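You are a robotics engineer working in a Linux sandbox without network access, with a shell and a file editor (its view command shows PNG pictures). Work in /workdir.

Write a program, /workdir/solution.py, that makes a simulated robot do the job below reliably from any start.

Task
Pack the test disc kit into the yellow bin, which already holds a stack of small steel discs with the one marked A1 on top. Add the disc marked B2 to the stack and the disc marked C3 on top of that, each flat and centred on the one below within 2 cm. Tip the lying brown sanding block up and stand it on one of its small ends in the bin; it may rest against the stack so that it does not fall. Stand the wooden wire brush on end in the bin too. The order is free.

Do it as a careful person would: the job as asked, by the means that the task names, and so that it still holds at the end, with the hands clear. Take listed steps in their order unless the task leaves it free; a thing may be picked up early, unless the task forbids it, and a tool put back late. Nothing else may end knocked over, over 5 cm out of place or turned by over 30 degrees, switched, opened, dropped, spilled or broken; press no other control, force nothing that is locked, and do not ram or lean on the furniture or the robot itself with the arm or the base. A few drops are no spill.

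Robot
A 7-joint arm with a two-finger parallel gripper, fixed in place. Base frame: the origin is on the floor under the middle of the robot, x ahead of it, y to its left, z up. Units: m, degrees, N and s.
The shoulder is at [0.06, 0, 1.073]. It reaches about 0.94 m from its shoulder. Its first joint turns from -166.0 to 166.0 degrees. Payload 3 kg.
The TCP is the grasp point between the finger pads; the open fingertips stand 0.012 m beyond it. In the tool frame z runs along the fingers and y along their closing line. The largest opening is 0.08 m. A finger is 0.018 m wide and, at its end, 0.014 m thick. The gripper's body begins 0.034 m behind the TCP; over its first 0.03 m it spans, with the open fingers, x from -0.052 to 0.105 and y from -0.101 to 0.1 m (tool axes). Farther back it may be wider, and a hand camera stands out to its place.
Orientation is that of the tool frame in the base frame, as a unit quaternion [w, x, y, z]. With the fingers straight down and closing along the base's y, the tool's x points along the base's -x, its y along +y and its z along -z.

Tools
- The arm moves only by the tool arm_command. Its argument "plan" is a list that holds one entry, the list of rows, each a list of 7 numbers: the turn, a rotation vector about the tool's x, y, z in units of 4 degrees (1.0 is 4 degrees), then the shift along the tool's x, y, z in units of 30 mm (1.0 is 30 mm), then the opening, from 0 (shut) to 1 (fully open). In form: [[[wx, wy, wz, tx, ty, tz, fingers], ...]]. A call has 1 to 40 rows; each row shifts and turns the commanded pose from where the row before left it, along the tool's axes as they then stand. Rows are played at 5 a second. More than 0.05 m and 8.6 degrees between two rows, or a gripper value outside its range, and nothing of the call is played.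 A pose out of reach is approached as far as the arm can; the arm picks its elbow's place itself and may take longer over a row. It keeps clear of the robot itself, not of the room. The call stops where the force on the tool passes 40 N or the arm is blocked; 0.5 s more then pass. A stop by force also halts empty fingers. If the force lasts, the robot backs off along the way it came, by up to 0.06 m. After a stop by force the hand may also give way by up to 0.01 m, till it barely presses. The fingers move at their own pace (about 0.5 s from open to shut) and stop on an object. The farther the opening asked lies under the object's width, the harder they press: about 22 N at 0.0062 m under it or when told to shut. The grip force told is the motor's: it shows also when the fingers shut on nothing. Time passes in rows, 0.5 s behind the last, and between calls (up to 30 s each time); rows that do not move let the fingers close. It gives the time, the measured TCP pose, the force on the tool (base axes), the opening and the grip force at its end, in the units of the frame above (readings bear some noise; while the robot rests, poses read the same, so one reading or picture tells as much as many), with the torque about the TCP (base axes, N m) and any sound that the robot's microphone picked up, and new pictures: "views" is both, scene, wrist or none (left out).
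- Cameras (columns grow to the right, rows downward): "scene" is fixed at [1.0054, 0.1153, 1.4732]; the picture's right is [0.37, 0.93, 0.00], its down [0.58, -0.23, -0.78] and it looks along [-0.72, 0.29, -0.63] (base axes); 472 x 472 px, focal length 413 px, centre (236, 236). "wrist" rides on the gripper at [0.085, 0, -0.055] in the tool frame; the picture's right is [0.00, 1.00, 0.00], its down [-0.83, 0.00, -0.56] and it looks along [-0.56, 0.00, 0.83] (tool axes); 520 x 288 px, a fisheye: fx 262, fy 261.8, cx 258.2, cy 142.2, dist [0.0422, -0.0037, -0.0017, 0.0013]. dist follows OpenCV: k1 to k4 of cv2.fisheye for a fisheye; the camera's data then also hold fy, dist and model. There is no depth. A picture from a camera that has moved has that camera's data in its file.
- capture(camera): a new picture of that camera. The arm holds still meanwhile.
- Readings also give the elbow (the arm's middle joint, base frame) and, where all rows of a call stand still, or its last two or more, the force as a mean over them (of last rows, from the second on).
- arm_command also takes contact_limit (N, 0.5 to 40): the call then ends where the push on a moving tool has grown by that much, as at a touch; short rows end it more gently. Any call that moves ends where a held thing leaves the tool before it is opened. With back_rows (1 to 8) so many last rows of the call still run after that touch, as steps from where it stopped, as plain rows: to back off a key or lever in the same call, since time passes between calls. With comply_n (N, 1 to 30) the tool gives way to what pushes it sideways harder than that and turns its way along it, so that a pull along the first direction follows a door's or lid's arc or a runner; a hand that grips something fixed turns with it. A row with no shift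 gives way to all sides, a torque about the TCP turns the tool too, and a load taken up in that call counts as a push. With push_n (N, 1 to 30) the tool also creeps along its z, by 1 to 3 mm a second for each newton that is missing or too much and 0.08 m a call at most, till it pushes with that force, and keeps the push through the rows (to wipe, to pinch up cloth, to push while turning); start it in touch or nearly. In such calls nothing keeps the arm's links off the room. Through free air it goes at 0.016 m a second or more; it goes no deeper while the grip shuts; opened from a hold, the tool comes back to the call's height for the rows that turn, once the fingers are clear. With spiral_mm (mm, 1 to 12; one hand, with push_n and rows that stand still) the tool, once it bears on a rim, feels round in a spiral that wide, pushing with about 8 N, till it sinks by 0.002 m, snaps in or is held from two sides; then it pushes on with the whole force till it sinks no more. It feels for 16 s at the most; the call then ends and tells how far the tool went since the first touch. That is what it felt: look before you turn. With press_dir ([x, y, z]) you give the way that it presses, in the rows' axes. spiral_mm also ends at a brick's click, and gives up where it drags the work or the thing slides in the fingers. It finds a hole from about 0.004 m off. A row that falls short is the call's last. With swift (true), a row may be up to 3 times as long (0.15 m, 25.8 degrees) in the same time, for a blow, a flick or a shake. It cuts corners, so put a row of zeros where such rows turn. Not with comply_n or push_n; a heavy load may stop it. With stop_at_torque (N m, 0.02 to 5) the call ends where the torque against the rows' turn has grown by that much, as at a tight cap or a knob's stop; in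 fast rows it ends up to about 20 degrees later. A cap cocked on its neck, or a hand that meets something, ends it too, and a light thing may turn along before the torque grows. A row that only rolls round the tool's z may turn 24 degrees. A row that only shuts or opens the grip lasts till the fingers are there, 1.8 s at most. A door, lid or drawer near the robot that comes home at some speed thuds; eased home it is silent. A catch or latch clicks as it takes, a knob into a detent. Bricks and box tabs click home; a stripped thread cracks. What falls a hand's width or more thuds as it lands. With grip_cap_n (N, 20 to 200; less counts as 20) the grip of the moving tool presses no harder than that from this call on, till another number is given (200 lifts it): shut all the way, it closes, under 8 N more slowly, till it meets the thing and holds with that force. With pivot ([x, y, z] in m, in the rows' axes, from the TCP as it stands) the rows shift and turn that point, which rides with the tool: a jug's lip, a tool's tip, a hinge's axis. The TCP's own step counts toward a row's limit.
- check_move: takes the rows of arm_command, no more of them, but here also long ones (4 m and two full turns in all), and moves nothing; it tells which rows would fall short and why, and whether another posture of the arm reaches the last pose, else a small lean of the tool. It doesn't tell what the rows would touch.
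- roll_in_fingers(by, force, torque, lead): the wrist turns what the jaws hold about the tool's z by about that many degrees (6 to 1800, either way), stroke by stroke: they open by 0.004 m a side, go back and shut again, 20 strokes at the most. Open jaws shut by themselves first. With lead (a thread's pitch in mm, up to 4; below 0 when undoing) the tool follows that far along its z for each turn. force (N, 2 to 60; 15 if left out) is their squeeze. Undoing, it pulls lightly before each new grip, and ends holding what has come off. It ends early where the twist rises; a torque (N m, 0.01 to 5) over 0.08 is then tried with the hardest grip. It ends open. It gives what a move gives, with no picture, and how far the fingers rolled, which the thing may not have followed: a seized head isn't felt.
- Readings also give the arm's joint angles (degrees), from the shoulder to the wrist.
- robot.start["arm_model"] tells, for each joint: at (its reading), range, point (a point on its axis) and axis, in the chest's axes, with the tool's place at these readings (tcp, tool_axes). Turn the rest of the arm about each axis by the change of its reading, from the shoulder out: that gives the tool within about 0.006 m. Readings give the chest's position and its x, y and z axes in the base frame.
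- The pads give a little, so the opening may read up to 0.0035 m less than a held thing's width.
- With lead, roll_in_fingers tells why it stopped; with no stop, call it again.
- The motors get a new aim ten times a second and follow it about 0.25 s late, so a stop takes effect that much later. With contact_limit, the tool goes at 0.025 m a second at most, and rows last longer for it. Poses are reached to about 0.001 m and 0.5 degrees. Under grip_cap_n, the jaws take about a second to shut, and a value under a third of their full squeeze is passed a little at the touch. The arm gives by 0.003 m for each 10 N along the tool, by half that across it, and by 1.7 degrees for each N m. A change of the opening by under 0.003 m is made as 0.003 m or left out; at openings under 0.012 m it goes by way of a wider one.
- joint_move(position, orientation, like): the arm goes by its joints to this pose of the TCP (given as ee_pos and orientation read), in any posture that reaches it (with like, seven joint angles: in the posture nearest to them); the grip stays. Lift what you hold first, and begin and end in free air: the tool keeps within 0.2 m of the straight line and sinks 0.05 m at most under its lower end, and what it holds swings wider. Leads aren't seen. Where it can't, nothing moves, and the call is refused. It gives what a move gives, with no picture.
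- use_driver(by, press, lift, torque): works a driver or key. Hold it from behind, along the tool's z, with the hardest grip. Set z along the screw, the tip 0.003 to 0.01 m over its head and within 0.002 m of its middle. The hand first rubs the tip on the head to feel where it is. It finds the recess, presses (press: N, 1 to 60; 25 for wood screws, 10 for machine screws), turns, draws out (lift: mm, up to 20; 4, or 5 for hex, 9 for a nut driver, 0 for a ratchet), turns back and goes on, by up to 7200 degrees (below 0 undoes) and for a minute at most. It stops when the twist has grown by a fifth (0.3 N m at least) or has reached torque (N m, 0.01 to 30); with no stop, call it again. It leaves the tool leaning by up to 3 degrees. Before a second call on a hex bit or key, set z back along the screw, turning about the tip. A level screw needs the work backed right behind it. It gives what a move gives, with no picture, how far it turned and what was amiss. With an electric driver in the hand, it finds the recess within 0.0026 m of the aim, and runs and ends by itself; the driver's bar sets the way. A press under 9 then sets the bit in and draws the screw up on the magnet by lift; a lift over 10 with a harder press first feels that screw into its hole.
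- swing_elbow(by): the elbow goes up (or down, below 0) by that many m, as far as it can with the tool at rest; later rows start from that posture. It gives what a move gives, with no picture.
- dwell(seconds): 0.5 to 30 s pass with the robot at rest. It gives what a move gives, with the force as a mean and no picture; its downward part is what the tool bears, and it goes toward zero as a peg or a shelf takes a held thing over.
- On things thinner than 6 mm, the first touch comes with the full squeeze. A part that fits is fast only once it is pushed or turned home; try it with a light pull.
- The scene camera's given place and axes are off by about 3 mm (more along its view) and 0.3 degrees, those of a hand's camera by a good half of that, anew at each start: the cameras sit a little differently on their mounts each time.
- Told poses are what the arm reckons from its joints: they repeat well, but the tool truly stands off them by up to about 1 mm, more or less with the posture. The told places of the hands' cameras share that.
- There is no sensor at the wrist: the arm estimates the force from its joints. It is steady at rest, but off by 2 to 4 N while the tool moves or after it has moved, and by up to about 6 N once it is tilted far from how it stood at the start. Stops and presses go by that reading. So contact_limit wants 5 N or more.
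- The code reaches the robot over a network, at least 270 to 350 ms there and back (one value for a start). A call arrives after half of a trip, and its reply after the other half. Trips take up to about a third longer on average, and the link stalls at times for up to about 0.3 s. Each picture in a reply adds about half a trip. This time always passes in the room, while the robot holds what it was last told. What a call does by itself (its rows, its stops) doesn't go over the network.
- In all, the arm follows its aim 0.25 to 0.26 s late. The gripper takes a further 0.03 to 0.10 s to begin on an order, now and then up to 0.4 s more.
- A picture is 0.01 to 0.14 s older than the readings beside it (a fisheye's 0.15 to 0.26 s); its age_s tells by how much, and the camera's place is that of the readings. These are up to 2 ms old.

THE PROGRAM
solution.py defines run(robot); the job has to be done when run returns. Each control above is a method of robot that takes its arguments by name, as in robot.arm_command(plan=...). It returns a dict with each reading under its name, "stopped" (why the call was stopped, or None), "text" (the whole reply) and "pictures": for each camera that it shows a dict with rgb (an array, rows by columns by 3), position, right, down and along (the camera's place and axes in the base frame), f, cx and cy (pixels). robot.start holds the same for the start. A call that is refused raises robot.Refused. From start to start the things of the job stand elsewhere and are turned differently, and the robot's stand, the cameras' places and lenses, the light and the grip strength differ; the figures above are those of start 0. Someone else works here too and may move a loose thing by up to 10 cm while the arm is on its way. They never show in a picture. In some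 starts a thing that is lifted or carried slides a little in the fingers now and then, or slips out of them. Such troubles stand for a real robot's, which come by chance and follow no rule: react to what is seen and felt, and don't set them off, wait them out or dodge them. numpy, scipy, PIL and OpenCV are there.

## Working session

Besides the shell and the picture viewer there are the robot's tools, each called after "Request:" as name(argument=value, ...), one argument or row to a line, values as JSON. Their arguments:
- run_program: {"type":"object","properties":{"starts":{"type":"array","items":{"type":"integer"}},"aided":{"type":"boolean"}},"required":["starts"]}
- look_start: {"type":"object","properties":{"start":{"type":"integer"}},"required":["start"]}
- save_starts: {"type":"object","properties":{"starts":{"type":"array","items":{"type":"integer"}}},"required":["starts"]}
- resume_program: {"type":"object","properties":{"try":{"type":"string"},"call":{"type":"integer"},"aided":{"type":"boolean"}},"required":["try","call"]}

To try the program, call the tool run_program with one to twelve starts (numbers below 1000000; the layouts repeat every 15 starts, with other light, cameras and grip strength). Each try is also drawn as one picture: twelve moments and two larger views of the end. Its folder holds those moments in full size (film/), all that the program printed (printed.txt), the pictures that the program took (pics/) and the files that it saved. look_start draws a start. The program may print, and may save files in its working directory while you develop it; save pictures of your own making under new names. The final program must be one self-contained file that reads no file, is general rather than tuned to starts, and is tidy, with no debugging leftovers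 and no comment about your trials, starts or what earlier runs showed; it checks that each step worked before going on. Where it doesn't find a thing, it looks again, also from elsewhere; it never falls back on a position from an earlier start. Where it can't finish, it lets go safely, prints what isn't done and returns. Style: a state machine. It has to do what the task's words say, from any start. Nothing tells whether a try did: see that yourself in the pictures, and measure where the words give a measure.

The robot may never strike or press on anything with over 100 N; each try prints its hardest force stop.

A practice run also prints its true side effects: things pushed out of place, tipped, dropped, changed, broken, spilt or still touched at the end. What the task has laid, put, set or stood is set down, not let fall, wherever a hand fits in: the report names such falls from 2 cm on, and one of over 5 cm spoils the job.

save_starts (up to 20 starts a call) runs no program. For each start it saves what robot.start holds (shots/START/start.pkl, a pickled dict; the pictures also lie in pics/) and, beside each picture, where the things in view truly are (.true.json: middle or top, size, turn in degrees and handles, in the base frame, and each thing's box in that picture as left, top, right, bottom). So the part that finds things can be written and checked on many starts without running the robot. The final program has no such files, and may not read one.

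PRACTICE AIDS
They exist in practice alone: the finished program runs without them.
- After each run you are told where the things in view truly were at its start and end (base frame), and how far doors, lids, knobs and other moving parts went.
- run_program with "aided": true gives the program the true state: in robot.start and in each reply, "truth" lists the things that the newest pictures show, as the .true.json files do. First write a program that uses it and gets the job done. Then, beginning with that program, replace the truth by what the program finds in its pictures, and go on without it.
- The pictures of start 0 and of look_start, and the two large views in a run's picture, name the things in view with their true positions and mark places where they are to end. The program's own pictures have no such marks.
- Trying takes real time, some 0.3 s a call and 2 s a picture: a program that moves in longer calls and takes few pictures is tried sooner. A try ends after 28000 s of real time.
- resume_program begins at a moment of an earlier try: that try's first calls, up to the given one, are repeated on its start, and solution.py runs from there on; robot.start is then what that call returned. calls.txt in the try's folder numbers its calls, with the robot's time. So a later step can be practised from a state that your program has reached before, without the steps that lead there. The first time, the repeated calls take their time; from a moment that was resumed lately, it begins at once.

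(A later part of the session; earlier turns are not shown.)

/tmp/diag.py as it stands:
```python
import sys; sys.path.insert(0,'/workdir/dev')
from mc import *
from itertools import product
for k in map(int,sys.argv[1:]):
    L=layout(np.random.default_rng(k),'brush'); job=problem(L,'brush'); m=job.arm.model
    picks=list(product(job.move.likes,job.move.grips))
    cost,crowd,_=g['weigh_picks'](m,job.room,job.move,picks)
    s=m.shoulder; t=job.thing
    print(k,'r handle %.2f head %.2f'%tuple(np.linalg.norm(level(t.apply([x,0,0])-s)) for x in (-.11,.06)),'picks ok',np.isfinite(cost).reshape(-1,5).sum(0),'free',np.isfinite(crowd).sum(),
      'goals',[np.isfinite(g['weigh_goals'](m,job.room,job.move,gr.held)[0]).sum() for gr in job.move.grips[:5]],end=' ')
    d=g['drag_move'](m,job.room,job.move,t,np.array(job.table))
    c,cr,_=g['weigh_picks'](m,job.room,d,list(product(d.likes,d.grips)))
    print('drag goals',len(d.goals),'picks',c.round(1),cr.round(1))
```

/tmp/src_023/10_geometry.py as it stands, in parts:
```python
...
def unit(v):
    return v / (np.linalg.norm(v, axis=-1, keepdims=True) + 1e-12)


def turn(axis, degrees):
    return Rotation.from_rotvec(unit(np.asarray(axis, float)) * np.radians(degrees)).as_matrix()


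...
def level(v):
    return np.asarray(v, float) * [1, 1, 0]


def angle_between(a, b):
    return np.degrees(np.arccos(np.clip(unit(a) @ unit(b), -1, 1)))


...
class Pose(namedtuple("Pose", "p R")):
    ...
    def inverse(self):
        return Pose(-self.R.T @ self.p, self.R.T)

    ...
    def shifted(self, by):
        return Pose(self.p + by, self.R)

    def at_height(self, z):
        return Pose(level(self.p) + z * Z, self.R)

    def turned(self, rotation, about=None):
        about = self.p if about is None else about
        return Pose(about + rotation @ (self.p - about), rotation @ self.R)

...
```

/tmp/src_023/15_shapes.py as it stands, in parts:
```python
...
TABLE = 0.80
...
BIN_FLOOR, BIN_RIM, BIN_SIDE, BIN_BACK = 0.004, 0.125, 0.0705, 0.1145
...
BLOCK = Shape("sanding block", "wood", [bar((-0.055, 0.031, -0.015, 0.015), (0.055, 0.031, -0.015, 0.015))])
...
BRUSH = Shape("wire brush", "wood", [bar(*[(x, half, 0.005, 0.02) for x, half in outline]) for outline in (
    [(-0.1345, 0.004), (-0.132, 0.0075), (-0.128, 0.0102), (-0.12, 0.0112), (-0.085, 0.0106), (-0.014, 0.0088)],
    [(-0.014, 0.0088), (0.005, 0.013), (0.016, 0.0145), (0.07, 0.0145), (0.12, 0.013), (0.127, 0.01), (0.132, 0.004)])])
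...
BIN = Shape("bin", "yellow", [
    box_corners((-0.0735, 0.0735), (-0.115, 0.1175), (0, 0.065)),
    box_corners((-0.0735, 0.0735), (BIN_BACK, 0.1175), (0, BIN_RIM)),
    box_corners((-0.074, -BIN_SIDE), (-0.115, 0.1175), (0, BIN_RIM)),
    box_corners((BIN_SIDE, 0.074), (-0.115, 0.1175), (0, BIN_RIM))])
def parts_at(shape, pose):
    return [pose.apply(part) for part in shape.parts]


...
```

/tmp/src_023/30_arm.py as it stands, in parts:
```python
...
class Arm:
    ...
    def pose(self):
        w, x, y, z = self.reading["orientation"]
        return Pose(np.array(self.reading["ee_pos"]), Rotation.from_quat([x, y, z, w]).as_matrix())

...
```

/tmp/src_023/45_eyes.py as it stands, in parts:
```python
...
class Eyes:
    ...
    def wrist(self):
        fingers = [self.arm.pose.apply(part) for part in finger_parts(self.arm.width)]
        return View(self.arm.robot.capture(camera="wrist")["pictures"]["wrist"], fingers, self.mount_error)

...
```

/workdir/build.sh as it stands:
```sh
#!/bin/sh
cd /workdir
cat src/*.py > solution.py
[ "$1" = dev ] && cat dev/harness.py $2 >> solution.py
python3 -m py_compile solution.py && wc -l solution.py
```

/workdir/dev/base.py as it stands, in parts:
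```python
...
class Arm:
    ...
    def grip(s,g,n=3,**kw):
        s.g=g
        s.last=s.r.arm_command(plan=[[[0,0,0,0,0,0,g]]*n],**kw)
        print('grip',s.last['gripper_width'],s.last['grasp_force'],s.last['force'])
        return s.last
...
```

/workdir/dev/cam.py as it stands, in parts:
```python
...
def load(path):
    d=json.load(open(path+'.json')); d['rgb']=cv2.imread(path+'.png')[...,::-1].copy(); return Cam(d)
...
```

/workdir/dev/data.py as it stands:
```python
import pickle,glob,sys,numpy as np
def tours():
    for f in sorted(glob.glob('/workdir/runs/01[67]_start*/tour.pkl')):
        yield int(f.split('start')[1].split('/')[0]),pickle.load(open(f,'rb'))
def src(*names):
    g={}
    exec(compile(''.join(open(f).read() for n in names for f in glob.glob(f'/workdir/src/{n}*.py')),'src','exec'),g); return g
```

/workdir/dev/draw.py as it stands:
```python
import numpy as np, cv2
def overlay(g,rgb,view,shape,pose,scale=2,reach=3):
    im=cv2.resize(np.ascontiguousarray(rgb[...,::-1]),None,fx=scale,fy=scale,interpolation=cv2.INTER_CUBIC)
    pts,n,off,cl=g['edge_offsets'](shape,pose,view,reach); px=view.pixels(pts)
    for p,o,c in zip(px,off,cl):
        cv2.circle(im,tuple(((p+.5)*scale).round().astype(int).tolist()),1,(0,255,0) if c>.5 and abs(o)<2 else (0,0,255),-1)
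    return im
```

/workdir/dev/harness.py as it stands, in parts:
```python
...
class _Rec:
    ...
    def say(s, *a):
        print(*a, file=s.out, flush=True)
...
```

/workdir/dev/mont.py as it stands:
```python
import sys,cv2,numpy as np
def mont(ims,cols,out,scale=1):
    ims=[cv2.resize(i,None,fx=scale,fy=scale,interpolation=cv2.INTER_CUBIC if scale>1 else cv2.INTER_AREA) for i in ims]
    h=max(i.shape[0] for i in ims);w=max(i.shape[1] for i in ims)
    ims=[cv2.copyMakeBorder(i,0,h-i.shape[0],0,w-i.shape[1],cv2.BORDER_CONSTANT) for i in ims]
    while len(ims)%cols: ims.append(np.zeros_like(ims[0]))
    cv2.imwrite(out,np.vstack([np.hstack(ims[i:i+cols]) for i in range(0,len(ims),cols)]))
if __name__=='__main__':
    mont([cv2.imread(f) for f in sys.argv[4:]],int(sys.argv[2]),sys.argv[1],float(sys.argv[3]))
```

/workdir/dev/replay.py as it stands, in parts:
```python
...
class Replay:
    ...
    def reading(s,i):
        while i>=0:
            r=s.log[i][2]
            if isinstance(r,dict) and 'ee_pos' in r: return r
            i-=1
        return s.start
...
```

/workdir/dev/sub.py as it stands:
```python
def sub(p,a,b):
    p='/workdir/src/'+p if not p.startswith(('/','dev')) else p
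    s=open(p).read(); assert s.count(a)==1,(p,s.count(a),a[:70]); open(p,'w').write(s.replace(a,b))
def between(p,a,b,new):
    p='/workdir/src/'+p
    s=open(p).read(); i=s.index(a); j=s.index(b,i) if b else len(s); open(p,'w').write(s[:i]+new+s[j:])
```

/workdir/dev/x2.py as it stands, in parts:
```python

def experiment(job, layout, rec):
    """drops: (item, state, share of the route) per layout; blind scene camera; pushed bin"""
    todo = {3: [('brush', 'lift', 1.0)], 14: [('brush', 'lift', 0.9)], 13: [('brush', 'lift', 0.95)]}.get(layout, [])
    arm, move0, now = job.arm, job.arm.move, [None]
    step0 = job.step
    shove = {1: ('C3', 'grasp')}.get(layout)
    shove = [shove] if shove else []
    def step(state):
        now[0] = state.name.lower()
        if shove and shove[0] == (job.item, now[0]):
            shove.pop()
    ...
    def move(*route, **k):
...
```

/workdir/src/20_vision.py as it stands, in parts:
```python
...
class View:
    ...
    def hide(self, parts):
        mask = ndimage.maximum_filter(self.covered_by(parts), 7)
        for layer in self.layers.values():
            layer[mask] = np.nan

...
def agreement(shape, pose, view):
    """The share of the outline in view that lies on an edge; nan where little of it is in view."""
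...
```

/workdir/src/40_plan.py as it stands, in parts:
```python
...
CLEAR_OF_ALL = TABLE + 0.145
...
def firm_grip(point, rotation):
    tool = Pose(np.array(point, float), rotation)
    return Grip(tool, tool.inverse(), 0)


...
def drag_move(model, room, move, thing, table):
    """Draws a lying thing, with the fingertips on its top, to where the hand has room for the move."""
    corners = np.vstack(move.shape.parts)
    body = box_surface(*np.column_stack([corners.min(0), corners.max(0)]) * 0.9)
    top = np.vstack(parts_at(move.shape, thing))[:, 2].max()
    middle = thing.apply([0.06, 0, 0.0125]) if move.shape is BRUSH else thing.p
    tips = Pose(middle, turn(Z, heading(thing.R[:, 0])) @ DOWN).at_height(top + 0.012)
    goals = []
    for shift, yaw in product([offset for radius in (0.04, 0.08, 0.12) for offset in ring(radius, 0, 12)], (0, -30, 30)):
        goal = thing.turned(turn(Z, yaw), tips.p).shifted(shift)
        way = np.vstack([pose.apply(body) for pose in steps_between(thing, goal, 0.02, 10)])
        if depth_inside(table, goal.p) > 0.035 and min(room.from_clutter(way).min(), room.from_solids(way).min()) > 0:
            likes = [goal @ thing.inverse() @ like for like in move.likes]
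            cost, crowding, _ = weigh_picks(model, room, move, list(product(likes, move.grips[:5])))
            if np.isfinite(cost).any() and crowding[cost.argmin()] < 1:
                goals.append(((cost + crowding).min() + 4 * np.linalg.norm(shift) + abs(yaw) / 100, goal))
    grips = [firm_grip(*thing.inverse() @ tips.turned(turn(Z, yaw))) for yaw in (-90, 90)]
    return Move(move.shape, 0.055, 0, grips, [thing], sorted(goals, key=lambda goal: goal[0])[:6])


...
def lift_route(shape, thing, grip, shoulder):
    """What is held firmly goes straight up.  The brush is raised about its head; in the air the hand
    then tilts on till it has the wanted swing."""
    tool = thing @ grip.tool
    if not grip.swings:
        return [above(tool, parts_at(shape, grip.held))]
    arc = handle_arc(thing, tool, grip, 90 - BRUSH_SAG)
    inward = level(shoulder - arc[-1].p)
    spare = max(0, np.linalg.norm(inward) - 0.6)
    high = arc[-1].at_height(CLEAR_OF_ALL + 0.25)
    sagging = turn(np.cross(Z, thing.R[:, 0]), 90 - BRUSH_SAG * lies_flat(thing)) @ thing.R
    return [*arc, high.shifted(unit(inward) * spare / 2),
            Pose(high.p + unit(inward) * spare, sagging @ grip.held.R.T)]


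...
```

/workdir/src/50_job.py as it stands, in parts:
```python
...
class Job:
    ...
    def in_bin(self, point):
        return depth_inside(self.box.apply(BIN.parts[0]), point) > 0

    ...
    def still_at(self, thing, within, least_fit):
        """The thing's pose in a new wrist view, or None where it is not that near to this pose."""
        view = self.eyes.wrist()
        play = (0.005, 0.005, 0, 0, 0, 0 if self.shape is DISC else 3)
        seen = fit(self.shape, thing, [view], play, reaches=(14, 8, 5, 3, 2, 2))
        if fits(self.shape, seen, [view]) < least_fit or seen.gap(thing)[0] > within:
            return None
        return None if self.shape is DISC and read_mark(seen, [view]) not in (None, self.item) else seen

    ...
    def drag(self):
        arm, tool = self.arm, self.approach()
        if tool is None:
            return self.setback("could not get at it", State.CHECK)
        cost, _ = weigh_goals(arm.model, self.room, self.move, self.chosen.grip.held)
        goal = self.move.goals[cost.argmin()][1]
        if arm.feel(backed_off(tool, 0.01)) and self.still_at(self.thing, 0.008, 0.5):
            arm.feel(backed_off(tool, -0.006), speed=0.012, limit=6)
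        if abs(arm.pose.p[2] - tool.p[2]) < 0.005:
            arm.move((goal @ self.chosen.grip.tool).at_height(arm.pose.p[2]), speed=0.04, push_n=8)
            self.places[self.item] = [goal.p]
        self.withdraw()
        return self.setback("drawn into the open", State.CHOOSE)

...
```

```bash
cd /workdir; cat dev/slides.py; ls dev; ls runs/026_start1005; ls runs | awk -F_ '{print $1}' | uniq -c | tr '\n' ' '
```

```text
import sys; sys.path.insert(0,'/workdir/dev')
from replay import *
from scipy.spatial.transform import Rotation
for f in sorted(sum([glob.glob(f'/workdir/runs/{a}_*/rec.pkl') for a in sys.argv[1:]],[])):
    run=f.split('/')[-2]; r=Replay(run); shut=False; holds=[]; last=None
    for i,(n,k,x) in enumerate(r.log):
        if isinstance(x,str): continue
        rd=r.reading(i); w,a,b,c=rd['orientation']; R=Rotation.from_quat([a,b,c,w]).as_matrix(); p=np.array(rd['ee_pos'])
        if n=='arm_command':
            s=k['plan'][0][-1][6]==0
            if s and not shut:
                holds.append([]); name={68:'steel test disc',62:'sanding block',30:'sanding block',23:'wire brush'}[min((68,62,30,23),key=lambda v:abs(v-1000*rd['gripper_width']))]
                if last:
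                    o=min([o for o in last if o['name']==name] or [None],key=lambda o:o and np.linalg.norm(o['centre']-p))
                    if o: holds[-1].append((name,R.T@(o['centre']-p)))
            shut=s
        if n=='capture' and x.get('truth'):
            last=x['truth']
            if shut:
                o=min([o for o in last if o['name']==name] or [None],key=lambda o:o and np.linalg.norm(o['centre']-p))
                if o: holds[-1].append((name,R.T@(o['centre']-p)))
    for h in holds:
        if len(h)>1:
            d=[np.round(1000*(b[1]-a[1])).astype(int).tolist() for a,b in zip(h,h[1:])]
            if h[0][0]=='wire brush': d=d[1:]
            if d and np.abs(d).max()>2: print(run,h[0][0],d)
base.py
brushdown.py
calls.py
cam.py
data.py
draw.py
exp.py
exp2.py
exp3.py
exp4.py
harness.py
kin.py
marks.pkl
marks_data.py
marks_eval.py
mc.py
mont.py
odd.py
plans.pkl
plans.py
replan.py
replay.py
slides.py
sub.py
summ.py
tour.py
x1.py
x2.py
calls.txt
film
film.png
pics
printed.txt
rec.pkl
solution.py
trace.txt
      1 002       1 003       1 004       1 005       1 006       1 007       1 008       1 009       1 010       6 011       1 012       1 013       1 014       1 015       8 016       7 017       1 018       4 019      12 020      12 021      12 022       7 023      11 024      11 025      12 026 
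```

```bash
cd /workdir; cat > /tmp/moves.py <<'E'
import sys; sys.path.insert(0,'/workdir/dev')
from replay import *
for f in sorted(sum([glob.glob(f'/workdir/runs/{a}_*/rec.pkl') for a in '018 019 020 021 023 024 025 026'.split()],[])):
    run=f.split('/')[-2]; r=Replay(run)
    if not r.start.get('truth'): continue
    prev={}; low=[]
    def key(ts):
        d={}
        for o in ts: d.setdefault(o['name'],[]).append(o)
        return d
    first=key(r.start['truth']); seen=set(); 
    for i,(n,k,x) in enumerate(r.log):
        if isinstance(x,str): continue
        if 'ee_pos' in x and x['ee_pos'][2]<0.86: low.append(np.array(x['ee_pos']))
        if n=='capture' and x.get('truth'):
            for name,os in key(x['truth']).items():
                for o in os:
                    c=np.array(o['centre'])
                    if name not in first or (c[2]>0.83 and name!='parts bin') or name in seen: continue
                    if name=='steel test disc' and len(os)>=1 and any(np.linalg.norm(c[:2]-b['centre'][:2])<.1 for b in first['parts bin']): continue
                    a=min(first[name],key=lambda a:np.linalg.norm(a['centre']-c)); d=c-a['centre']
                    if np.linalg.norm(d)>0.015 and not any(np.linalg.norm(p[:2]-np.array(a['centre'][:2]))<0.13 for p in low):
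                        seen.add(name); rr=lambda p:np.hypot(p[0]-.06,p[1])
                        print(run,i,name,np.round(d[:2],3),'r %.2f->%.2f'%(rr(a['centre']),rr(c)),'dyaw',o['yaw']-a['yaw'],'ee',np.round(r.reading(i)['ee_pos'],2))
E
python /tmp/moves.py 2>&1 | tail -60
```

```text
018_start0 89 sanding block [ 0.059 -0.033] r 0.57->0.62 dyaw 2.0 ee [0.63 0.25 0.87]
019_start4 158 wire brush [-0.066  0.051] r 0.72->0.72 dyaw 0.0 ee [0.47 0.6  0.89]
020_start13 148 wire brush [-0.011 -0.076] r 0.82->0.76 dyaw 7.0 ee [0.53 0.66 0.89]
020_start4 20 steel test disc [0.088 0.004] r 0.44->0.51 dyaw 4.0 ee [0.42 0.24 0.88]
020_start6 48 steel test disc [ 0.008 -0.088] r 0.67->0.60 dyaw 1.0 ee [0.36 0.6  0.88]
021_start107 20 steel test disc [-0.063  0.05 ] r 0.59->0.56 dyaw -1.0 ee [0.6  0.24 0.88]
021_start108 78 sanding block [-0.067 -0.054] r 0.50->0.42 dyaw 7.0 ee [0.46 0.18 0.87]
021_start110 145 wire brush [-0.032  0.07 ] r 0.68->0.71 dyaw -1.0 ee [0.47 0.55 0.89]
021_start116 70 guide pin [ 0.061 -0.269] r 0.78->0.75 dyaw 0.0 ee [0.53 0.3  1.07]
023_start6 20 wire brush [-0.064  0.051] r 0.69->0.67 dyaw -10.0 ee [0.54 0.32 0.89]
024_start0 20 steel test disc [-0.065 -0.021] r 0.84->0.79 dyaw 0.0 ee [0.44 0.73 0.88]
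024_start8 20 wire brush [-0.018 -0.063] r 0.82->0.77 dyaw -3.0 ee [0.7  0.46 0.88]
024_start9 20 wire brush [-0.013  0.084] r 0.70->0.69 dyaw 0.0 ee [0.74 0.05 0.89]
025_start1 61 parts bin [0.039 0.032] r 0.53->0.58 dyaw 18.0 ee [0.38 0.57 1.02]
025_start4 51 steel test disc [ 0.068 -0.044] r 0.61->0.60 dyaw 3.0 ee [0.33 0.56 0.88]
025_start8 22 steel test disc [-0.038  0.061] r 0.72->0.73 dyaw 0.0 ee [0.59 0.47 0.88]
025_start8 91 parts bin [-0.004  0.051] r 0.62->0.67 dyaw -16.0 ee [0.44 0.42 1.07]
026_start1 73 parts bin [0.037 0.032] r 0.53->0.58 dyaw 18.0 ee [0.42 0.6  0.88]
026_start1005 80 sanding block [0.079 0.031] r 0.57->0.66 dyaw 2.0 ee [0.51 0.25 0.87]
026_start1010 80 sanding block [ 0.051 -0.018] r 0.39->0.43 dyaw 4.0 ee [0.4  0.25 0.86]
026_start1012 22 steel test disc [0.006 0.053] r 0.58->0.61 dyaw 0.0 ee [0.57 0.29 0.88]
026_start14 80 sanding block [ 0.064 -0.027] r 0.55->0.59 dyaw 5.0 ee [0.56 0.34 0.87]
```

```bash
cd /workdir; cp -r src /tmp/src_026; cat > /tmp/e.py <<'E'
import sys; sys.path.insert(0,'/workdir/dev')
from sub import sub
P='/workdir/src/40_plan.py'; J='/workdir/src/50_job.py'
sub(P,'''    grips = [firm_grip(*thing.inverse() @ tips.turned(turn(Z, yaw))) for yaw in (-90, 90)]
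''','''    grips = [firm_grip(*thing.inverse() @ tips.turned(turn(thing.R[:, 0], lean) @ turn(Z, yaw)).shifted(rise * Z))
             for yaw in (-90, 90) for lean, rise in ((0, 0), (-18, 0.002), (18, 0.002), (-35, 0.003), (35, 0.003))]
''')
sub(P,'''    """What is held firmly goes straight up.  The brush is raised about its head; in the air the hand
    then tilts on till it has the wanted swing."""
''','''    """What is held firmly goes straight up.  The brush is raised about its head, or draws the head in
    where that lies far out; in the air the hand then tilts on till it has the wanted swing."""
''')
sub(P,'''    inward = level(shoulder - arc[-1].p)
''','''    if np.linalg.norm(level(arc[-1].p - shoulder)) > max(0.76, np.linalg.norm(level(tool.p - shoulder))):
        arc = [tool.at_height(pose.p[2]) for pose in arc]
    inward = level(shoulder - arc[-1].p)
''')
sub(J,'''            arm.move((goal @ self.chosen.grip.tool).at_height(arm.pose.p[2]), speed=0.04, push_n=8)
''','''            arm.move((goal @ self.chosen.grip.tool).at_height(arm.pose.p[2]), speed=0.04,
                     push_n=8, press_dir=(-Z @ arm.pose.R).tolist())
''')
sub(J,'''        """The thing's pose in a new wrist view, or None where it is not that near to this pose."""
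        view = self.eyes.wrist()
''','''        """The thing's pose in a new wrist view, or None where that shows it is not so near to this pose."""
        view = self.eyes.wrist()
        sight = np.linspace(view.eye, np.vstack(parts_at(self.shape, thing)), 40)
        if not self.in_bin(thing.p) and np.any(self.in_bin(sight) & (sight[..., 2] < TABLE + BIN_RIM)):
            view.hide(parts_at(BIN, self.box))
            if np.isnan(agreement(self.shape, thing, view)):
                return thing
''')
E
python /tmp/e.py; export OMP_NUM_THREADS=1; python /tmp/diag.py 15 55 64 76 109 118 119 130 | sed 's/np.int64//g'
```

```text
15 r handle 0.89 head 0.79 picks ok [0 0 0 0 0] free 14 goals [(4), (4), (4), (4), (4)] drag goals 6 picks [inf inf 0.3 inf 0.4 inf inf 0.3 inf 0.4] [ 0. inf  0.  0.  0.  0. inf  0.  0.  0.]
55 r handle 0.72 head 0.80 picks ok [1 1 1 2 2] free 7 goals [(4), (4), (4), (4), (4)] drag goals 2 picks [inf 0.3 inf inf inf inf 0.3 inf inf inf] [ 0.  0. inf inf  0.  0.  0.  0. inf  0.]
64 r handle 0.90 head 0.77 picks ok [0 0 0 0 0] free 15 goals [(4), (4), (4), (0), (0)] drag goals 6 picks [0.2 0.3 inf 0.7 inf inf inf inf 1.4 inf] [0.  0.  0.  0.3 inf 0.  0.  0.  0.6 inf]
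76 r handle 0.91 head 0.80 picks ok [0 0 0 0 0] free 11 goals [(4), (4), (4), (4), (4)] drag goals 5 picks [inf inf 0.3 inf 0.4 inf inf 0.3 inf 0.4] [ 0. inf  0.  0.  0.  0. inf  0.  0.  0.]
109 r handle 0.72 head 0.88 picks ok [6 6 6 0 0] free 48 goals [(3), (4), (4), (4), (4)] drag goals 6 picks [inf inf inf inf inf inf inf inf inf inf] [inf inf 2.4 inf 0.  inf inf inf inf inf]
118 r handle 0.68 head 0.84 picks ok [4 4 4 5 5] free 36 goals [(4), (4), (4), (4), (4)] drag goals 6 picks [inf inf inf inf inf inf inf inf inf inf] [inf inf inf inf  0. inf inf inf inf  0.]
119 r handle 0.74 head 0.85 picks ok [0 0 0 0 0] free 0 goals [(2), (4), (4), (4), (4)] drag goals 6 picks [inf inf inf inf 1.2 inf inf inf inf 0.5] [inf inf  0. inf  0. inf inf  0.  0.  0.]
130 r handle 0.89 head 0.81 picks ok [0 0 0 0 0] free 9 goals [(4), (4), (4), (4), (4)] drag goals 6 picks [inf 0.3 inf 0.4 inf inf 0.9 inf 0.9 inf] [ 0.  0. inf  0. inf  0.  0. inf  0.  0.]
```

```bash
cd /workdir; export OMP_NUM_THREADS=1; cat > /tmp/l.py <<'E'
import sys; sys.path.insert(0,'/workdir/dev')
from replay import *
for k in range(15,30):
    f=glob.glob(f'/workdir/runs/01[67]_start{k}/tour.pkl')[0]
    d=pickle.load(open(f,'rb')); st=d['start'] if isinstance(d,dict) else d[0]
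    b=[o for o in st['truth'] if o['name']=='wire brush'][0]; c=np.array(b['centre']); a=np.radians(b['yaw']); e=np.array([np.cos(a),np.sin(a),0])
    r=lambda x:np.hypot(*(c+x*e-[.06,0,0])[:2])
    print(k%15,'handle %.2f arc end %.2f head %.2f'%(r(-.11),r(0.125-0.235*.5-0.03),r(.13)))
E
python /tmp/l.py; (timeout 560 python dev/mc.py brush 200 0 > /tmp/mc_brush.txt 2>&1 &) ; timeout 560 python dev/mc.py brush 200 200 > /tmp/mc_brush2.txt 2>&1; sleep 20; grep -v 'crowd 0.0 drag' /tmp/mc_brush.txt /tmp/mc_brush2.txt
```

```text
0 handle 0.80 arc end 0.71 head 0.58
1 handle 0.84 arc end 0.82 head 0.81
2 handle 0.81 arc end 0.72 head 0.57
3 handle 0.73 arc end 0.72 head 0.74
4 handle 0.73 arc end 0.72 head 0.74
5 handle 0.69 arc end 0.68 head 0.69
6 handle 0.58 arc end 0.67 head 0.82
7 handle 0.82 arc end 0.79 head 0.77
8 handle 0.81 arc end 0.82 head 0.86
9 handle 0.68 arc end 0.69 head 0.75
10 handle 0.83 arc end 0.83 head 0.85
11 handle 0.73 arc end 0.72 head 0.74
12 handle 0.77 arc end 0.77 head 0.80
13 handle 0.83 arc end 0.82 head 0.84
14 handle 0.76 arc end 0.75 head 0.76
Still running in the background as job /tmp/bash_jobs.1000/dd269fc6c950 (pid 7328).
```

```bash
cd /workdir; cat /tmp/mc_brush.txt /tmp/mc_brush2.txt | grep -v 'crowd 0.0 drag'
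```

```text
64 NONE NO DRAG gap 0.090 r 0.81 yaw 138 bin r 0.50 yaw 52
98 crowd 2.0 drag gap 0.037 r 0.69 yaw 71 bin r 0.55 yaw 56
100 crowd 0.6 drag gap 0.043 r 0.80 yaw 161 bin r 0.52 yaw 129
166 NONE NO DRAG gap 0.153 r 0.84 yaw -173 bin r 0.48 yaw -89
183 crowd 2.9 drag gap 0.039 r 0.81 yaw -147 bin r 0.56 yaw -81
brush none 2 of 200 cost [0.65 1.42 2.59] 2.5s each
249 crowd 0.1 drag gap 0.032 r 0.66 yaw 9 bin r 0.57 yaw 8
330 NONE NO DRAG gap 0.055 r 0.84 yaw 21 bin r 0.56 yaw -31
373 NONE NO DRAG gap 0.072 r 0.80 yaw 174 bin r 0.50 yaw -46
```

```bash
cd /workdir; cat > /tmp/e.py <<'E'
import sys; sys.path.insert(0,'/workdir/dev')
from sub import sub
P='/workdir/src/40_plan.py'
sub(P,'''max(0.76, np.linalg.norm(level(tool.p - shoulder))):''','''max(0.76, np.linalg.norm(level(tool.p - shoulder)) + 0.03):''')
E
python /tmp/e.py
cat >> dev/x2.py <<'E'
E
python - <<'E'
s=open('/workdir/dev/x2.py').read()
s=s.replace("def experiment(job, layout, rec):\n","def experiment(job, layout, rec):\n    forced(job, layout, rec)\n")
s=s.replace("14: [('brush', 'lift', 0.9)], ","")
s+='''

def forced(job, layout, rec):
    """straight lifts and leaned drags"""
    global lift_route, drag_move, make_plan
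    if layout in (6, 9, 12):
        lr = lift_route
        def lift_route(shape, thing, grip, shoulder):
            route = lr(shape, thing, grip, shoulder)
            if not grip.swings: return route
            tool = thing @ grip.tool
            inward = level(shoulder - tool.p); spare = max(0, np.linalg.norm(inward) - 0.6)
            high = tool.at_height(CLEAR_OF_ALL + 0.25)
            return [tool.at_height(p.p[2]) for p in route[:-2]] + [high.shifted(unit(inward) * spare / 2), Pose(high.p + unit(inward) * spare, route[-1].R)]
        globals()['lift_route'] = lift_route
    want = {0: (BRUSH, 35), 8: (BRUSH, 18), 10: (BRUSH, 35), 7: (BLOCK, 18), 5: (BLOCK, 35), 2: (BRUSH, 18)}.get(layout)
    if want:
        mp, left = make_plan, [1]
        def make_plan(model, room, move, banned=()):
            if move.shape is want[0] and left:
                if move.width: return None
                left.pop()
                grips = [a for a in move.grips if abs(angle_between((move.likes[0] @ a.tool).R[:, 2], -Z) - want[1]) < 3]
                plan = mp(model, room, move._replace(grips=grips))
                rec.say('FORCED DRAG', bool(plan), [np.round(b.p - move.likes[0].p, 3).tolist() for _, b in move.goals[:1]])
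                return plan
            return mp(model, room, move, banned)
'''
s=s.replace("        globals()['lift_route'] = lift_route\n","")
open('/workdir/dev/x3.py','w').write(s)
E
./build.sh dev dev/x3.py
```

```text
1577 solution.py
```

Request:
run_program(
  starts=[0,1,2,3,5,6,7,8,9,10,12,13],
  aided=true,
)

```text
start 0: the program ran to its end; ended at 366 s after 176 calls; force stops 0; side effects: none; picture: runs/027_start0/film.png
truly, at the start (base frame, m): steel test disc middle [0.44, 0.745, 0.81], turned 133.0 degrees; steel test disc middle [0.109, 0.595, 0.874], turned 89.0 degrees; steel test disc middle [0.327, 0.554, 0.81], turned -151.0 degrees; sanding block middle [0.578, 0.247, 0.815], turned -180.0 degrees; parts bin middle [0.11, 0.665, 0.862], turned 179.0 degrees; wire brush middle [0.528, 0.513, 0.82], turned -157.0 degrees; steel test disc middle [0.109, 0.595, 0.854], turned 89.0 degrees; steel test disc middle [0.109, 0.595, 0.834], turned 89.0 degrees
truly, at the end (base frame, m): steel test disc middle [0.108, 0.594, 0.894], turned -92.0 degrees; steel test disc middle [0.109, 0.595, 0.874], turned 89.0 degrees; steel test disc middle [0.107, 0.595, 0.914], turned -151.0 degrees; sanding block middle [0.111, 0.696, 0.859], turned 93.0 degrees; parts bin middle [0.11, 0.665, 0.862], turned 179.0 degrees; wire brush middle [0.056, 0.566, 0.936], turned 90.0 degrees; steel test disc middle [0.109, 0.595, 0.854], turned 89.0 degrees; steel test disc middle [0.109, 0.595, 0.834], turned 89.0 degrees; steel test disc middle [0.109, 0.595, 0.814], turned 89.0 degrees; kitchen scale tare button middle [0.289, 0.777, 0.819], slid to -0.0 (shut 0.0, open 0.002)
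truly, parts that move: kitchen scale tare button slides from 0 (shut) to 2 (open) mm: -0 at the start, -0 to -0 on the way, -0 at the end
brush: drawn into the open
brush: has shifted in the fingers
packed ['A1', 'B2', 'C3', 'block', 'brush']

start 1: the program ran to its end; ended at 407 s after 215 calls; force stops 0; side effects: none; picture: runs/027_start1/film.png
truly, at the start (base frame, m): steel test disc middle [0.553, 0.393, 0.81], turned -88.0 degrees; steel test disc middle [0.246, 0.505, 0.874], turned -30.0 degrees; steel test disc middle [0.42, 0.593, 0.81], turned -101.0 degrees; sanding block middle [0.427, 0.273, 0.815], turned 175.0 degrees; parts bin middle [0.307, 0.47, 0.862], turned 60.0 degrees; wire brush middle [0.643, 0.569, 0.82], turned 143.0 degrees; steel test disc middle [0.246, 0.505, 0.854], turned -30.0 degrees; steel test disc middle [0.247, 0.505, 0.834], turned -30.0 degrees; steel test disc middle [0.247, 0.505, 0.814], turned -30.0 degrees
truly, at the end (base frame, m): steel test disc middle [0.277, 0.517, 0.894], turned -56.0 degrees; steel test disc middle [0.277, 0.517, 0.874], turned -12.0 degrees; steel test disc middle [0.421, 0.594, 0.81], turned -101.0 degrees; sanding block middle [0.377, 0.495, 0.859], turned -16.0 degrees; parts bin middle [0.346, 0.502, 0.862], turned 78.0 degrees; wire brush middle [0.259, 0.574, 0.937], turned -10.0 degrees; steel test disc middle [0.277, 0.517, 0.854], turned -12.0 degrees; steel test disc middle [0.277, 0.517, 0.834], turned -12.0 degrees; steel test disc middle [0.277, 0.517, 0.814], turned -12.0 degrees; kitchen scale tare button middle [0.36, 0.707, 0.819], slid to -0.0 (shut 0.0, open 0.002); kitchen scale middle [0.382, 0.806, 0.809], turned -45.0 degrees
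truly, parts that move: kitchen scale tare button slides from 0 (shut) to 2 (open) mm: -0 at the start, -0 to -0 on the way, -0 at the end; mould cleaner bottle trigger turns from 0 (shut) to 20 (open) degrees: -0 at the start, -0 to -0 on the way, -0 at the end
B2: could not get at it, or it has moved
C3: the hand met something
C3: the hand met something
C3: no room for the hand
C3: the hand met something
C3: no room for the hand
packed ['A1', 'B2', 'block', 'brush']

start 2: the program ran to its end; ended at 348 s after 173 calls; force stops 0; side effects: none; picture: runs/027_start2/film.png
truly, at the start (base frame, m): steel test disc middle [0.6, 0.241, 0.81], turned -169.0 degrees; steel test disc middle [0.305, 0.508, 0.874], turned 145.0 degrees; steel test disc middle [0.45, 0.627, 0.81], turned 29.0 degrees; sanding block middle [0.406, 0.27, 0.815], turned 16.0 degrees; parts bin middle [0.248, 0.548, 0.862], turned -125.0 degrees; wire brush middle [0.58, 0.473, 0.82], turned -134.0 degrees; steel test disc middle [0.305, 0.508, 0.854], turned 145.0 degrees; steel test disc middle [0.305, 0.508, 0.834], turned 145.0 degrees; steel test disc middle [0.305, 0.508, 0.814], turned 145.0 degrees
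truly, at the end (base frame, m): steel test disc middle [0.306, 0.508, 0.894], turned -94.0 degrees; steel test disc middle [0.305, 0.508, 0.874], turned 145.0 degrees; steel test disc middle [0.306, 0.508, 0.914], turned 29.0 degrees; sanding block middle [0.222, 0.565, 0.859], turned -38.0 degrees; parts bin middle [0.248, 0.548, 0.862], turned -125.0 degrees; wire brush middle [0.301, 0.449, 0.936], turned 145.0 degrees; steel test disc middle [0.305, 0.508, 0.854], turned 145.0 degrees; steel test disc middle [0.305, 0.508, 0.834], turned 145.0 degrees; steel test disc middle [0.305, 0.508, 0.814], turned 145.0 degrees; kitchen scale tare button middle [0.324, 0.671, 0.819], slid to -0.0 (shut 0.0, open 0.002)
truly, parts that move: kitchen scale tare button slides from 0 (shut) to 2 (open) mm: -0 at the start, -0 to -0 on the way, -0 at the end; mould cleaner bottle trigger turns from 0 (shut) to 20 (open) degrees: -0 at the start, -0 to -0 on the way, -0 at the end
brush: drawn into the open
packed ['A1', 'B2', 'C3', 'block', 'brush']

start 3: the program ran to its end; ended at 563 s after 283 calls; force stops 0; side effects: none; picture: runs/027_start3/film.png
truly, at the start (base frame, m): steel test disc middle [0.561, 0.408, 0.81], turned -159.0 degrees; steel test disc middle [0.207, 0.51, 0.874], turned -35.0 degrees; steel test disc middle [0.388, 0.578, 0.81], turned -82.0 degrees; sanding block middle [0.527, 0.166, 0.815], turned -8.0 degrees; parts bin middle [0.264, 0.47, 0.862], turned 55.0 degrees; wire brush middle [0.555, 0.527, 0.82], turned -42.0 degrees
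truly, at the end (base frame, m): steel test disc middle [0.207, 0.512, 0.894], turned -83.0 degrees; steel test disc middle [0.207, 0.51, 0.874], turned -35.0 degrees; steel test disc middle [0.207, 0.512, 0.914], turned -143.0 degrees; sanding block middle [0.291, 0.453, 0.859], turned -36.0 degrees; parts bin middle [0.264, 0.47, 0.862], turned 55.0 degrees; wire brush middle [0.477, 0.492, 0.818], turned -66.0 degrees; sponge middle [0.693, 0.524, 0.816]; stainless steel powder jar middle [0.636, 0.665, 0.854], turned -37.0 degrees; lid middle [0.551, 0.75, 0.904], turned -57.0 degrees; steel test disc middle [0.207, 0.51, 0.854], turned -35.0 degrees; steel test disc middle [0.207, 0.51, 0.834], turned -35.0 degrees; spare mould block middle [0.749, 0.283, 0.825], turned -45.0 degrees; tool steel powder jar middle [0.551, 0.75, 0.854], turned -57.0 degrees; kitchen scale tare button middle [0.254, 0.671, 0.819], slid to -0.0 (shut 0.0, open 0.002); steel sample cup middle [0.848, 0.481, 0.83], turned -45.0 degrees; guide pin middle [0.853, 0.276, 0.849], turned -45.0 degrees
truly, parts that move: kitchen scale tare button slides from 0 (shut) to 2 (open) mm: -0 at the start, -0 to -0 on the way, -0 at the end; mould cleaner bottle trigger turns from 0 (shut) to 20 (open) degrees: -0 at the start, -0 to -0 on the way, -0 at the end
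B2: not between the fingers
brush: slipped out of the fingers
brush: drawn into the open
brush: could not get at it, or it has moved
brush: could not get at it, or it has moved
brush: could not get at it, or it has moved
brush: could not get at it, or it has moved
brush: not between the fingers
brush: drawn into the open
packed ['A1', 'B2', 'C3', 'block']

start 5: the program ran to its end; ended at 341 s after 173 calls; force stops 0; side effects: none; picture: runs/027_start5/film.png
truly, at the start (base frame, m): steel test disc middle [0.499, 0.301, 0.81], turned 52.0 degrees; steel test disc middle [0.238, 0.558, 0.874], turned -138.0 degrees; steel test disc middle [0.431, 0.727, 0.81], turned 37.0 degrees; sanding block middle [0.404, 0.182, 0.815], turned 95.0 degrees; parts bin middle [0.185, 0.512, 0.862], turned -48.0 degrees; wire brush middle [0.549, 0.472, 0.82], turned -45.0 degrees; steel test disc middle [0.238, 0.558, 0.854], turned -138.0 degrees; steel test disc middle [0.237, 0.558, 0.834], turned -138.0 degrees; steel test disc middle [0.237, 0.558, 0.814], turned -138.0 degrees
truly, at the end (base frame, m): steel test disc middle [0.237, 0.559, 0.894], turned 67.0 degrees; steel test disc middle [0.238, 0.558, 0.874], turned -138.0 degrees; steel test disc middle [0.237, 0.558, 0.914], turned 7.0 degrees; sanding block middle [0.162, 0.492, 0.859], turned 39.0 degrees; parts bin middle [0.185, 0.512, 0.862], turned -48.0 degrees; wire brush middle [0.294, 0.54, 0.937], turned -139.0 degrees; steel test disc middle [0.238, 0.558, 0.854], turned -138.0 degrees; steel test disc middle [0.238, 0.558, 0.834], turned -138.0 degrees; steel test disc middle [0.237, 0.558, 0.814], turned -138.0 degrees; kitchen scale tare button middle [0.254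, 0.671, 0.819], slid to -0.0 (shut 0.0, open 0.002)
truly, parts that move: kitchen scale tare button slides from 0 (shut) to 2 (open) mm: -0 at the start, -0 to -0 on the way, -0 at the end
block: drawn into the open
packed ['A1', 'B2', 'C3', 'block', 'brush']

start 6: the program ran to its end; ended at 317 s after 154 calls; force stops 0; side effects: none; picture: runs/027_start6/film.png
truly, at the start (base frame, m): steel test disc middle [0.485, 0.475, 0.81], turned 143.0 degrees; steel test disc middle [0.209, 0.467, 0.874], turned 112.0 degrees; steel test disc middle [0.361, 0.602, 0.81], turned 18.0 degrees; sanding block middle [0.406, 0.331, 0.815], turned -20.0 degrees; parts bin middle [0.182, 0.532, 0.862], turned -158.0 degrees; wire brush middle [0.617, 0.405, 0.82], turned 47.0 degrees
truly, at the end (base frame, m): steel test disc middle [0.207, 0.469, 0.894], turned 173.0 degrees; steel test disc middle [0.209, 0.467, 0.874], turned 112.0 degrees; steel test disc middle [0.206, 0.47, 0.914], turned -13.0 degrees; sanding block middle [0.172, 0.563, 0.859], turned -65.0 degrees; parts bin middle [0.182, 0.532, 0.862], turned -158.0 degrees; wire brush middle [0.268, 0.458, 0.936], turned 110.0 degrees; steel test disc middle [0.209, 0.467, 0.854], turned 112.0 degrees; steel test disc middle [0.209, 0.467, 0.834], turned 112.0 degrees; steel test disc middle [0.209, 0.467, 0.814], turned 112.0 degrees
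truly, parts that move: kitchen scale tare button slides from 0 (shut) to 2 (open) mm: -0 at the start, -0 to -0 on the way, -0 at the end; mould cleaner bottle trigger turns from 0 (shut) to 20 (open) degrees: -0 at the start, -0 to -0 on the way, -0 at the end
packed ['A1', 'B2', 'C3', 'block', 'brush']

start 7: the program ran to its end; ended at 364 s after 188 calls; force stops 0; side effects: none; picture: runs/027_start7/film.png
truly, at the start (base frame, m): steel test disc middle [0.564, 0.29, 0.81], turned 99.0 degrees; steel test disc middle [0.114, 0.47, 0.874], turned 52.0 degrees; steel test disc middle [0.466, 0.537, 0.81], turned -122.0 degrees; sanding block middle [0.245, 0.39, 0.815], turned 56.0 degrees; parts bin middle [0.157, 0.525, 0.862], turned 142.0 degrees; wire brush middle [0.52, 0.635, 0.82], turned -49.0 degrees; steel test disc middle [0.115, 0.47, 0.854], turned 52.0 degrees
truly, at the end (base frame, m): steel test disc middle [0.115, 0.47, 0.894], turned 155.0 degrees; steel test disc middle [0.114, 0.47, 0.874], turned 52.0 degrees; steel test disc middle [0.114, 0.469, 0.914], turned -137.0 degrees; sanding block middle [0.176, 0.55, 0.859], turned -134.0 degrees; parts bin middle [0.157, 0.525, 0.862], turned 142.0 degrees; wire brush middle [0.055, 0.478, 0.936], turned 53.0 degrees; steel test disc middle [0.115, 0.47, 0.854], turned 52.0 degrees; steel test disc middle [0.115, 0.47, 0.834], turned 52.0 degrees; steel test disc middle [0.115, 0.47, 0.814], turned 52.0 degrees
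truly, parts that move: kitchen scale tare button slides from 0 (shut) to 2 (open) mm: -0 at the start, -0 to -0 on the way, -0 at the end; mould cleaner bottle trigger turns from 0 (shut) to 20 (open) degrees: -0 at the start, -0 to -0 on the way, -0 at the end
B2: not between the fingers
block: drawn into the open
packed ['A1', 'B2', 'C3', 'block', 'brush']

start 8: the program ran to its end; ended at 405 s after 199 calls; force stops 0; side effects: none; picture: runs/027_start8/film.png
truly, at the start (base frame, m): steel test disc middle [0.596, 0.475, 0.81], turned 98.0 degrees; steel test disc middle [0.307, 0.575, 0.874], turned 165.0 degrees; steel test disc middle [0.466, 0.7, 0.81], turned 138.0 degrees; sanding block middle [0.455, 0.378, 0.815], turned 163.0 degrees; parts bin middle [0.239, 0.593, 0.862], turned -105.0 degrees; wire brush middle [0.638, 0.586, 0.82], turned 124.0 degrees
truly, at the end (base frame, m): steel test disc middle [0.305, 0.576, 0.894], turned 68.0 degrees; steel test disc middle [0.307, 0.575, 0.874], turned 165.0 degrees; steel test disc middle [0.305, 0.575, 0.914], turned -177.0 degrees; sanding block middle [0.211, 0.603, 0.859], turned 161.0 degrees; parts bin middle [0.239, 0.593, 0.862], turned -105.0 degrees; wire brush middle [0.321, 0.512, 0.937], turned 146.0 degrees; steel test disc middle [0.307, 0.575, 0.854], turned 165.0 degrees; steel test disc middle [0.307, 0.575, 0.834], turned 165.0 degrees; steel test disc middle [0.307, 0.575, 0.814], turned 165.0 degrees; kitchen scale tare button middle [0.324, 0.742, 0.819], slid to -0.0 (shut 0.0, open 0.002)
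truly, parts that move: kitchen scale tare button slides from 0 (shut) to 2 (open) mm: -0 at the start, -0 to -0 on the way, -0 at the end; mould cleaner bottle trigger turns from 0 (shut) to 20 (open) degrees: -0 at the start, -0 to -0 on the way, -0 at the end
brush: drawn into the open
brush: not found
packed ['A1', 'B2', 'C3', 'block', 'brush']

start 9: the program ran to its end; ended at 309 s after 155 calls; force stops 0; side effects: none; picture: runs/027_start9/film.png
truly, at the start (base frame, m): steel test disc middle [0.571, -0.021, 0.81], turned -84.0 degrees; steel test disc middle [0.538, 0.409, 0.874], turned -130.0 degrees; steel test disc middle [0.709, 0.176, 0.81], turned 92.0 degrees; sanding block middle [0.483, -0.14, 0.815], turned 89.0 degrees; parts bin middle [0.493, 0.356, 0.862], turned -40.0 degrees; wire brush middle [0.758, -0.062, 0.82], turned -79.0 degrees
truly, at the end (base frame, m): steel test disc middle [0.539, 0.412, 0.894], turned -8.0 degrees; steel test disc middle [0.539, 0.409, 0.874], turned -130.0 degrees; steel test disc middle [0.54, 0.412, 0.914], turned 107.0 degrees; sanding block middle [0.475, 0.334, 0.859], turned -119.0 degrees; parts bin middle [0.493, 0.356, 0.862], turned -40.0 degrees; wire brush middle [0.518, 0.467, 0.937], turned -130.0 degrees; steel test disc middle [0.538, 0.409, 0.854], turned -130.0 degrees; steel test disc middle [0.538, 0.409, 0.834], turned -130.0 degrees; steel test disc middle [0.538, 0.409, 0.814], turned -130.0 degrees; kitchen scale tare button middle [0.704, 0.295, 0.819], slid to -0.0 (shut 0.0, open 0.002); kitchen scale middle [0.79, 0.35, 0.809], turned -90.0 degrees
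truly, parts that move: kitchen scale tare button slides from 0 (shut) to 2 (open) mm: -0 at the start, -0 to -0 on the way, -0 at the end
packed ['A1', 'B2', 'C3', 'block', 'brush']

start 10: the program ran to its end; ended at 353 s after 179 calls; force stops 0; side effects: none; picture: runs/027_start10/film.png
truly, at the start (base frame, m): steel test disc middle [0.506, 0.327, 0.81], turned -159.0 degrees; steel test disc middle [0.02, 0.717, 0.874], turned -45.0 degrees; steel test disc middle [0.303, 0.484, 0.81], turned 140.0 degrees; sanding block middle [0.44, 0.175, 0.815], turned 124.0 degrees; parts bin middle [0.069, 0.668, 0.862], turned 45.0 degrees; wire brush middle [0.486, 0.714, 0.82], turned -25.0 degrees
truly, at the end (base frame, m): steel test disc middle [0.021, 0.717, 0.894], turned -69.0 degrees; steel test disc middle [0.02, 0.717, 0.874], turned -45.0 degrees; steel test disc middle [0.02, 0.718, 0.914], turned 155.0 degrees; sanding block middle [0.091, 0.647, 0.859], turned -42.0 degrees; parts bin middle [0.069, 0.668, 0.862], turned 45.0 degrees; wire brush middle [-0.036, 0.702, 0.937], turned -41.0 degrees; steel test disc middle [0.02, 0.717, 0.854], turned -45.0 degrees; steel test disc middle [0.02, 0.717, 0.834], turned -45.0 degrees; steel test disc middle [0.02, 0.717, 0.814], turned -45.0 degrees; kitchen scale tare button middle [0.254, 0.742, 0.819], slid to -0.0 (shut 0.0, open 0.002); kitchen scale middle [0.276, 0.841, 0.809], turned -45.0 degrees
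truly, parts that move: kitchen scale tare button slides from 0 (shut) to 2 (open) mm: -0 at the start, -0 to -0 on the way, -0 at the end
brush: drawn into the open
packed ['A1', 'B2', 'C3', 'block', 'brush']

start 12: the program ran to its end; ended at 370 s after 188 calls; force stops 0; side effects: none; picture: runs/027_start12/film.png
truly, at the start (base frame, m): steel test disc middle [0.551, 0.478, 0.81], turned -130.0 degrees; steel test disc middle [0.283, 0.469, 0.874], turned 132.0 degrees; steel test disc middle [0.548, 0.323, 0.81], turned 34.0 degrees; sanding block middle [0.427, 0.378, 0.815], turned -106.0 degrees; parts bin middle [0.237, 0.521, 0.862], turned -138.0 degrees; wire brush middle [0.626, 0.527, 0.82], turned -42.0 degrees
truly, at the end (base frame, m): steel test disc middle [0.282, 0.469, 0.894], turned 154.0 degrees; steel test disc middle [0.283, 0.469, 0.874], turned 132.0 degrees; steel test disc middle [0.281, 0.47, 0.914], turned 4.0 degrees; sanding block middle [0.217, 0.545, 0.859], turned -46.0 degrees; parts bin middle [0.237, 0.521, 0.862], turned -138.0 degrees; wire brush middle [0.341, 0.481, 0.937], turned 130.0 degrees; steel test disc middle [0.283, 0.469, 0.854], turned 132.0 degrees; steel test disc middle [0.283, 0.469, 0.834], turned 132.0 degrees; steel test disc middle [0.283, 0.469, 0.814], turned 132.0 degrees; kitchen scale tare button middle [0.324, 0.671, 0.819], slid to -0.0 (shut 0.0, open 0.002)
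truly, parts that move: kitchen scale tare button slides from 0 (shut) to 2 (open) mm: -0 at the start, -0 to -0 on the way, -0 at the end
B2: could not get at it, or it has moved
brush: not between the fingers
packed ['A1', 'B2', 'C3', 'block', 'brush']

start 13: the program ran to its end; ended at 496 s after 243 calls; force stops 0; side effects: wire brush was dropped, not set down; picture: runs/027_start13/film.png
truly, at the start (base frame, m): steel test disc middle [0.614, 0.43, 0.81], turned -111.0 degrees; steel test disc middle [0.198, 0.511, 0.874], turned -21.0 degrees; steel test disc middle [0.42, 0.684, 0.81], turned 121.0 degrees; sanding block middle [0.44, 0.342, 0.815], turned -95.0 degrees; parts bin middle [0.264, 0.486, 0.862], turned 69.0 degrees; wire brush middle [0.626, 0.598, 0.82], turned -42.0 degrees; steel test disc middle [0.198, 0.511, 0.854], turned -21.0 degrees; steel test disc middle [0.198, 0.511, 0.834], turned -21.0 degrees; steel test disc middle [0.198, 0.511, 0.814], turned -21.0 degrees
truly, at the end (base frame, m): steel test disc middle [0.197, 0.512, 0.894], turned -81.0 degrees; steel test disc middle [0.198, 0.511, 0.874], turned -21.0 degrees; steel test disc middle [0.198, 0.511, 0.914], turned 166.0 degrees; sanding block middle [0.292, 0.474, 0.859], turned -28.0 degrees; parts bin middle [0.264, 0.486, 0.862], turned 69.0 degrees; wire brush middle [0.408, 0.518, 0.818], turned -66.0 degrees; steel test disc middle [0.198, 0.511, 0.854], turned -21.0 degrees; kitchen scale tare button middle [0.324, 0.742, 0.819], slid to -0.0 (shut 0.0, open 0.002); steel test disc middle [0.198, 0.511, 0.834], turned -21.0 degrees; steel test disc middle [0.198, 0.511, 0.814], turned -21.0 degrees; kitchen scale middle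 [0.346, 0.842, 0.809], turned -45.0 degrees; lid middle [0.622, 0.82, 0.904], turned -57.0 degrees; lid middle [0.707, 0.736, 0.904], turned -37.0 degrees; tool steel powder jar middle [0.622, 0.82, 0.854], turned -57.0 degrees; stainless steel powder jar middle [0.707, 0.736, 0.854], turned -37.0 degrees
truly, parts that move: kitchen scale tare button slides from 0 (shut) to 2 (open) mm: -0 at the start, -0 to -0 on the way, -0 at the end
block: could not get at it, or it has moved
brush: slipped out of the fingers
brush: could not get at it, or it has moved
brush: could not get at it, or it has moved
brush: could not get at it, or it has moved
brush: could not get at it
brush: no room for the hand
packed ['A1', 'B2', 'C3', 'block']
```

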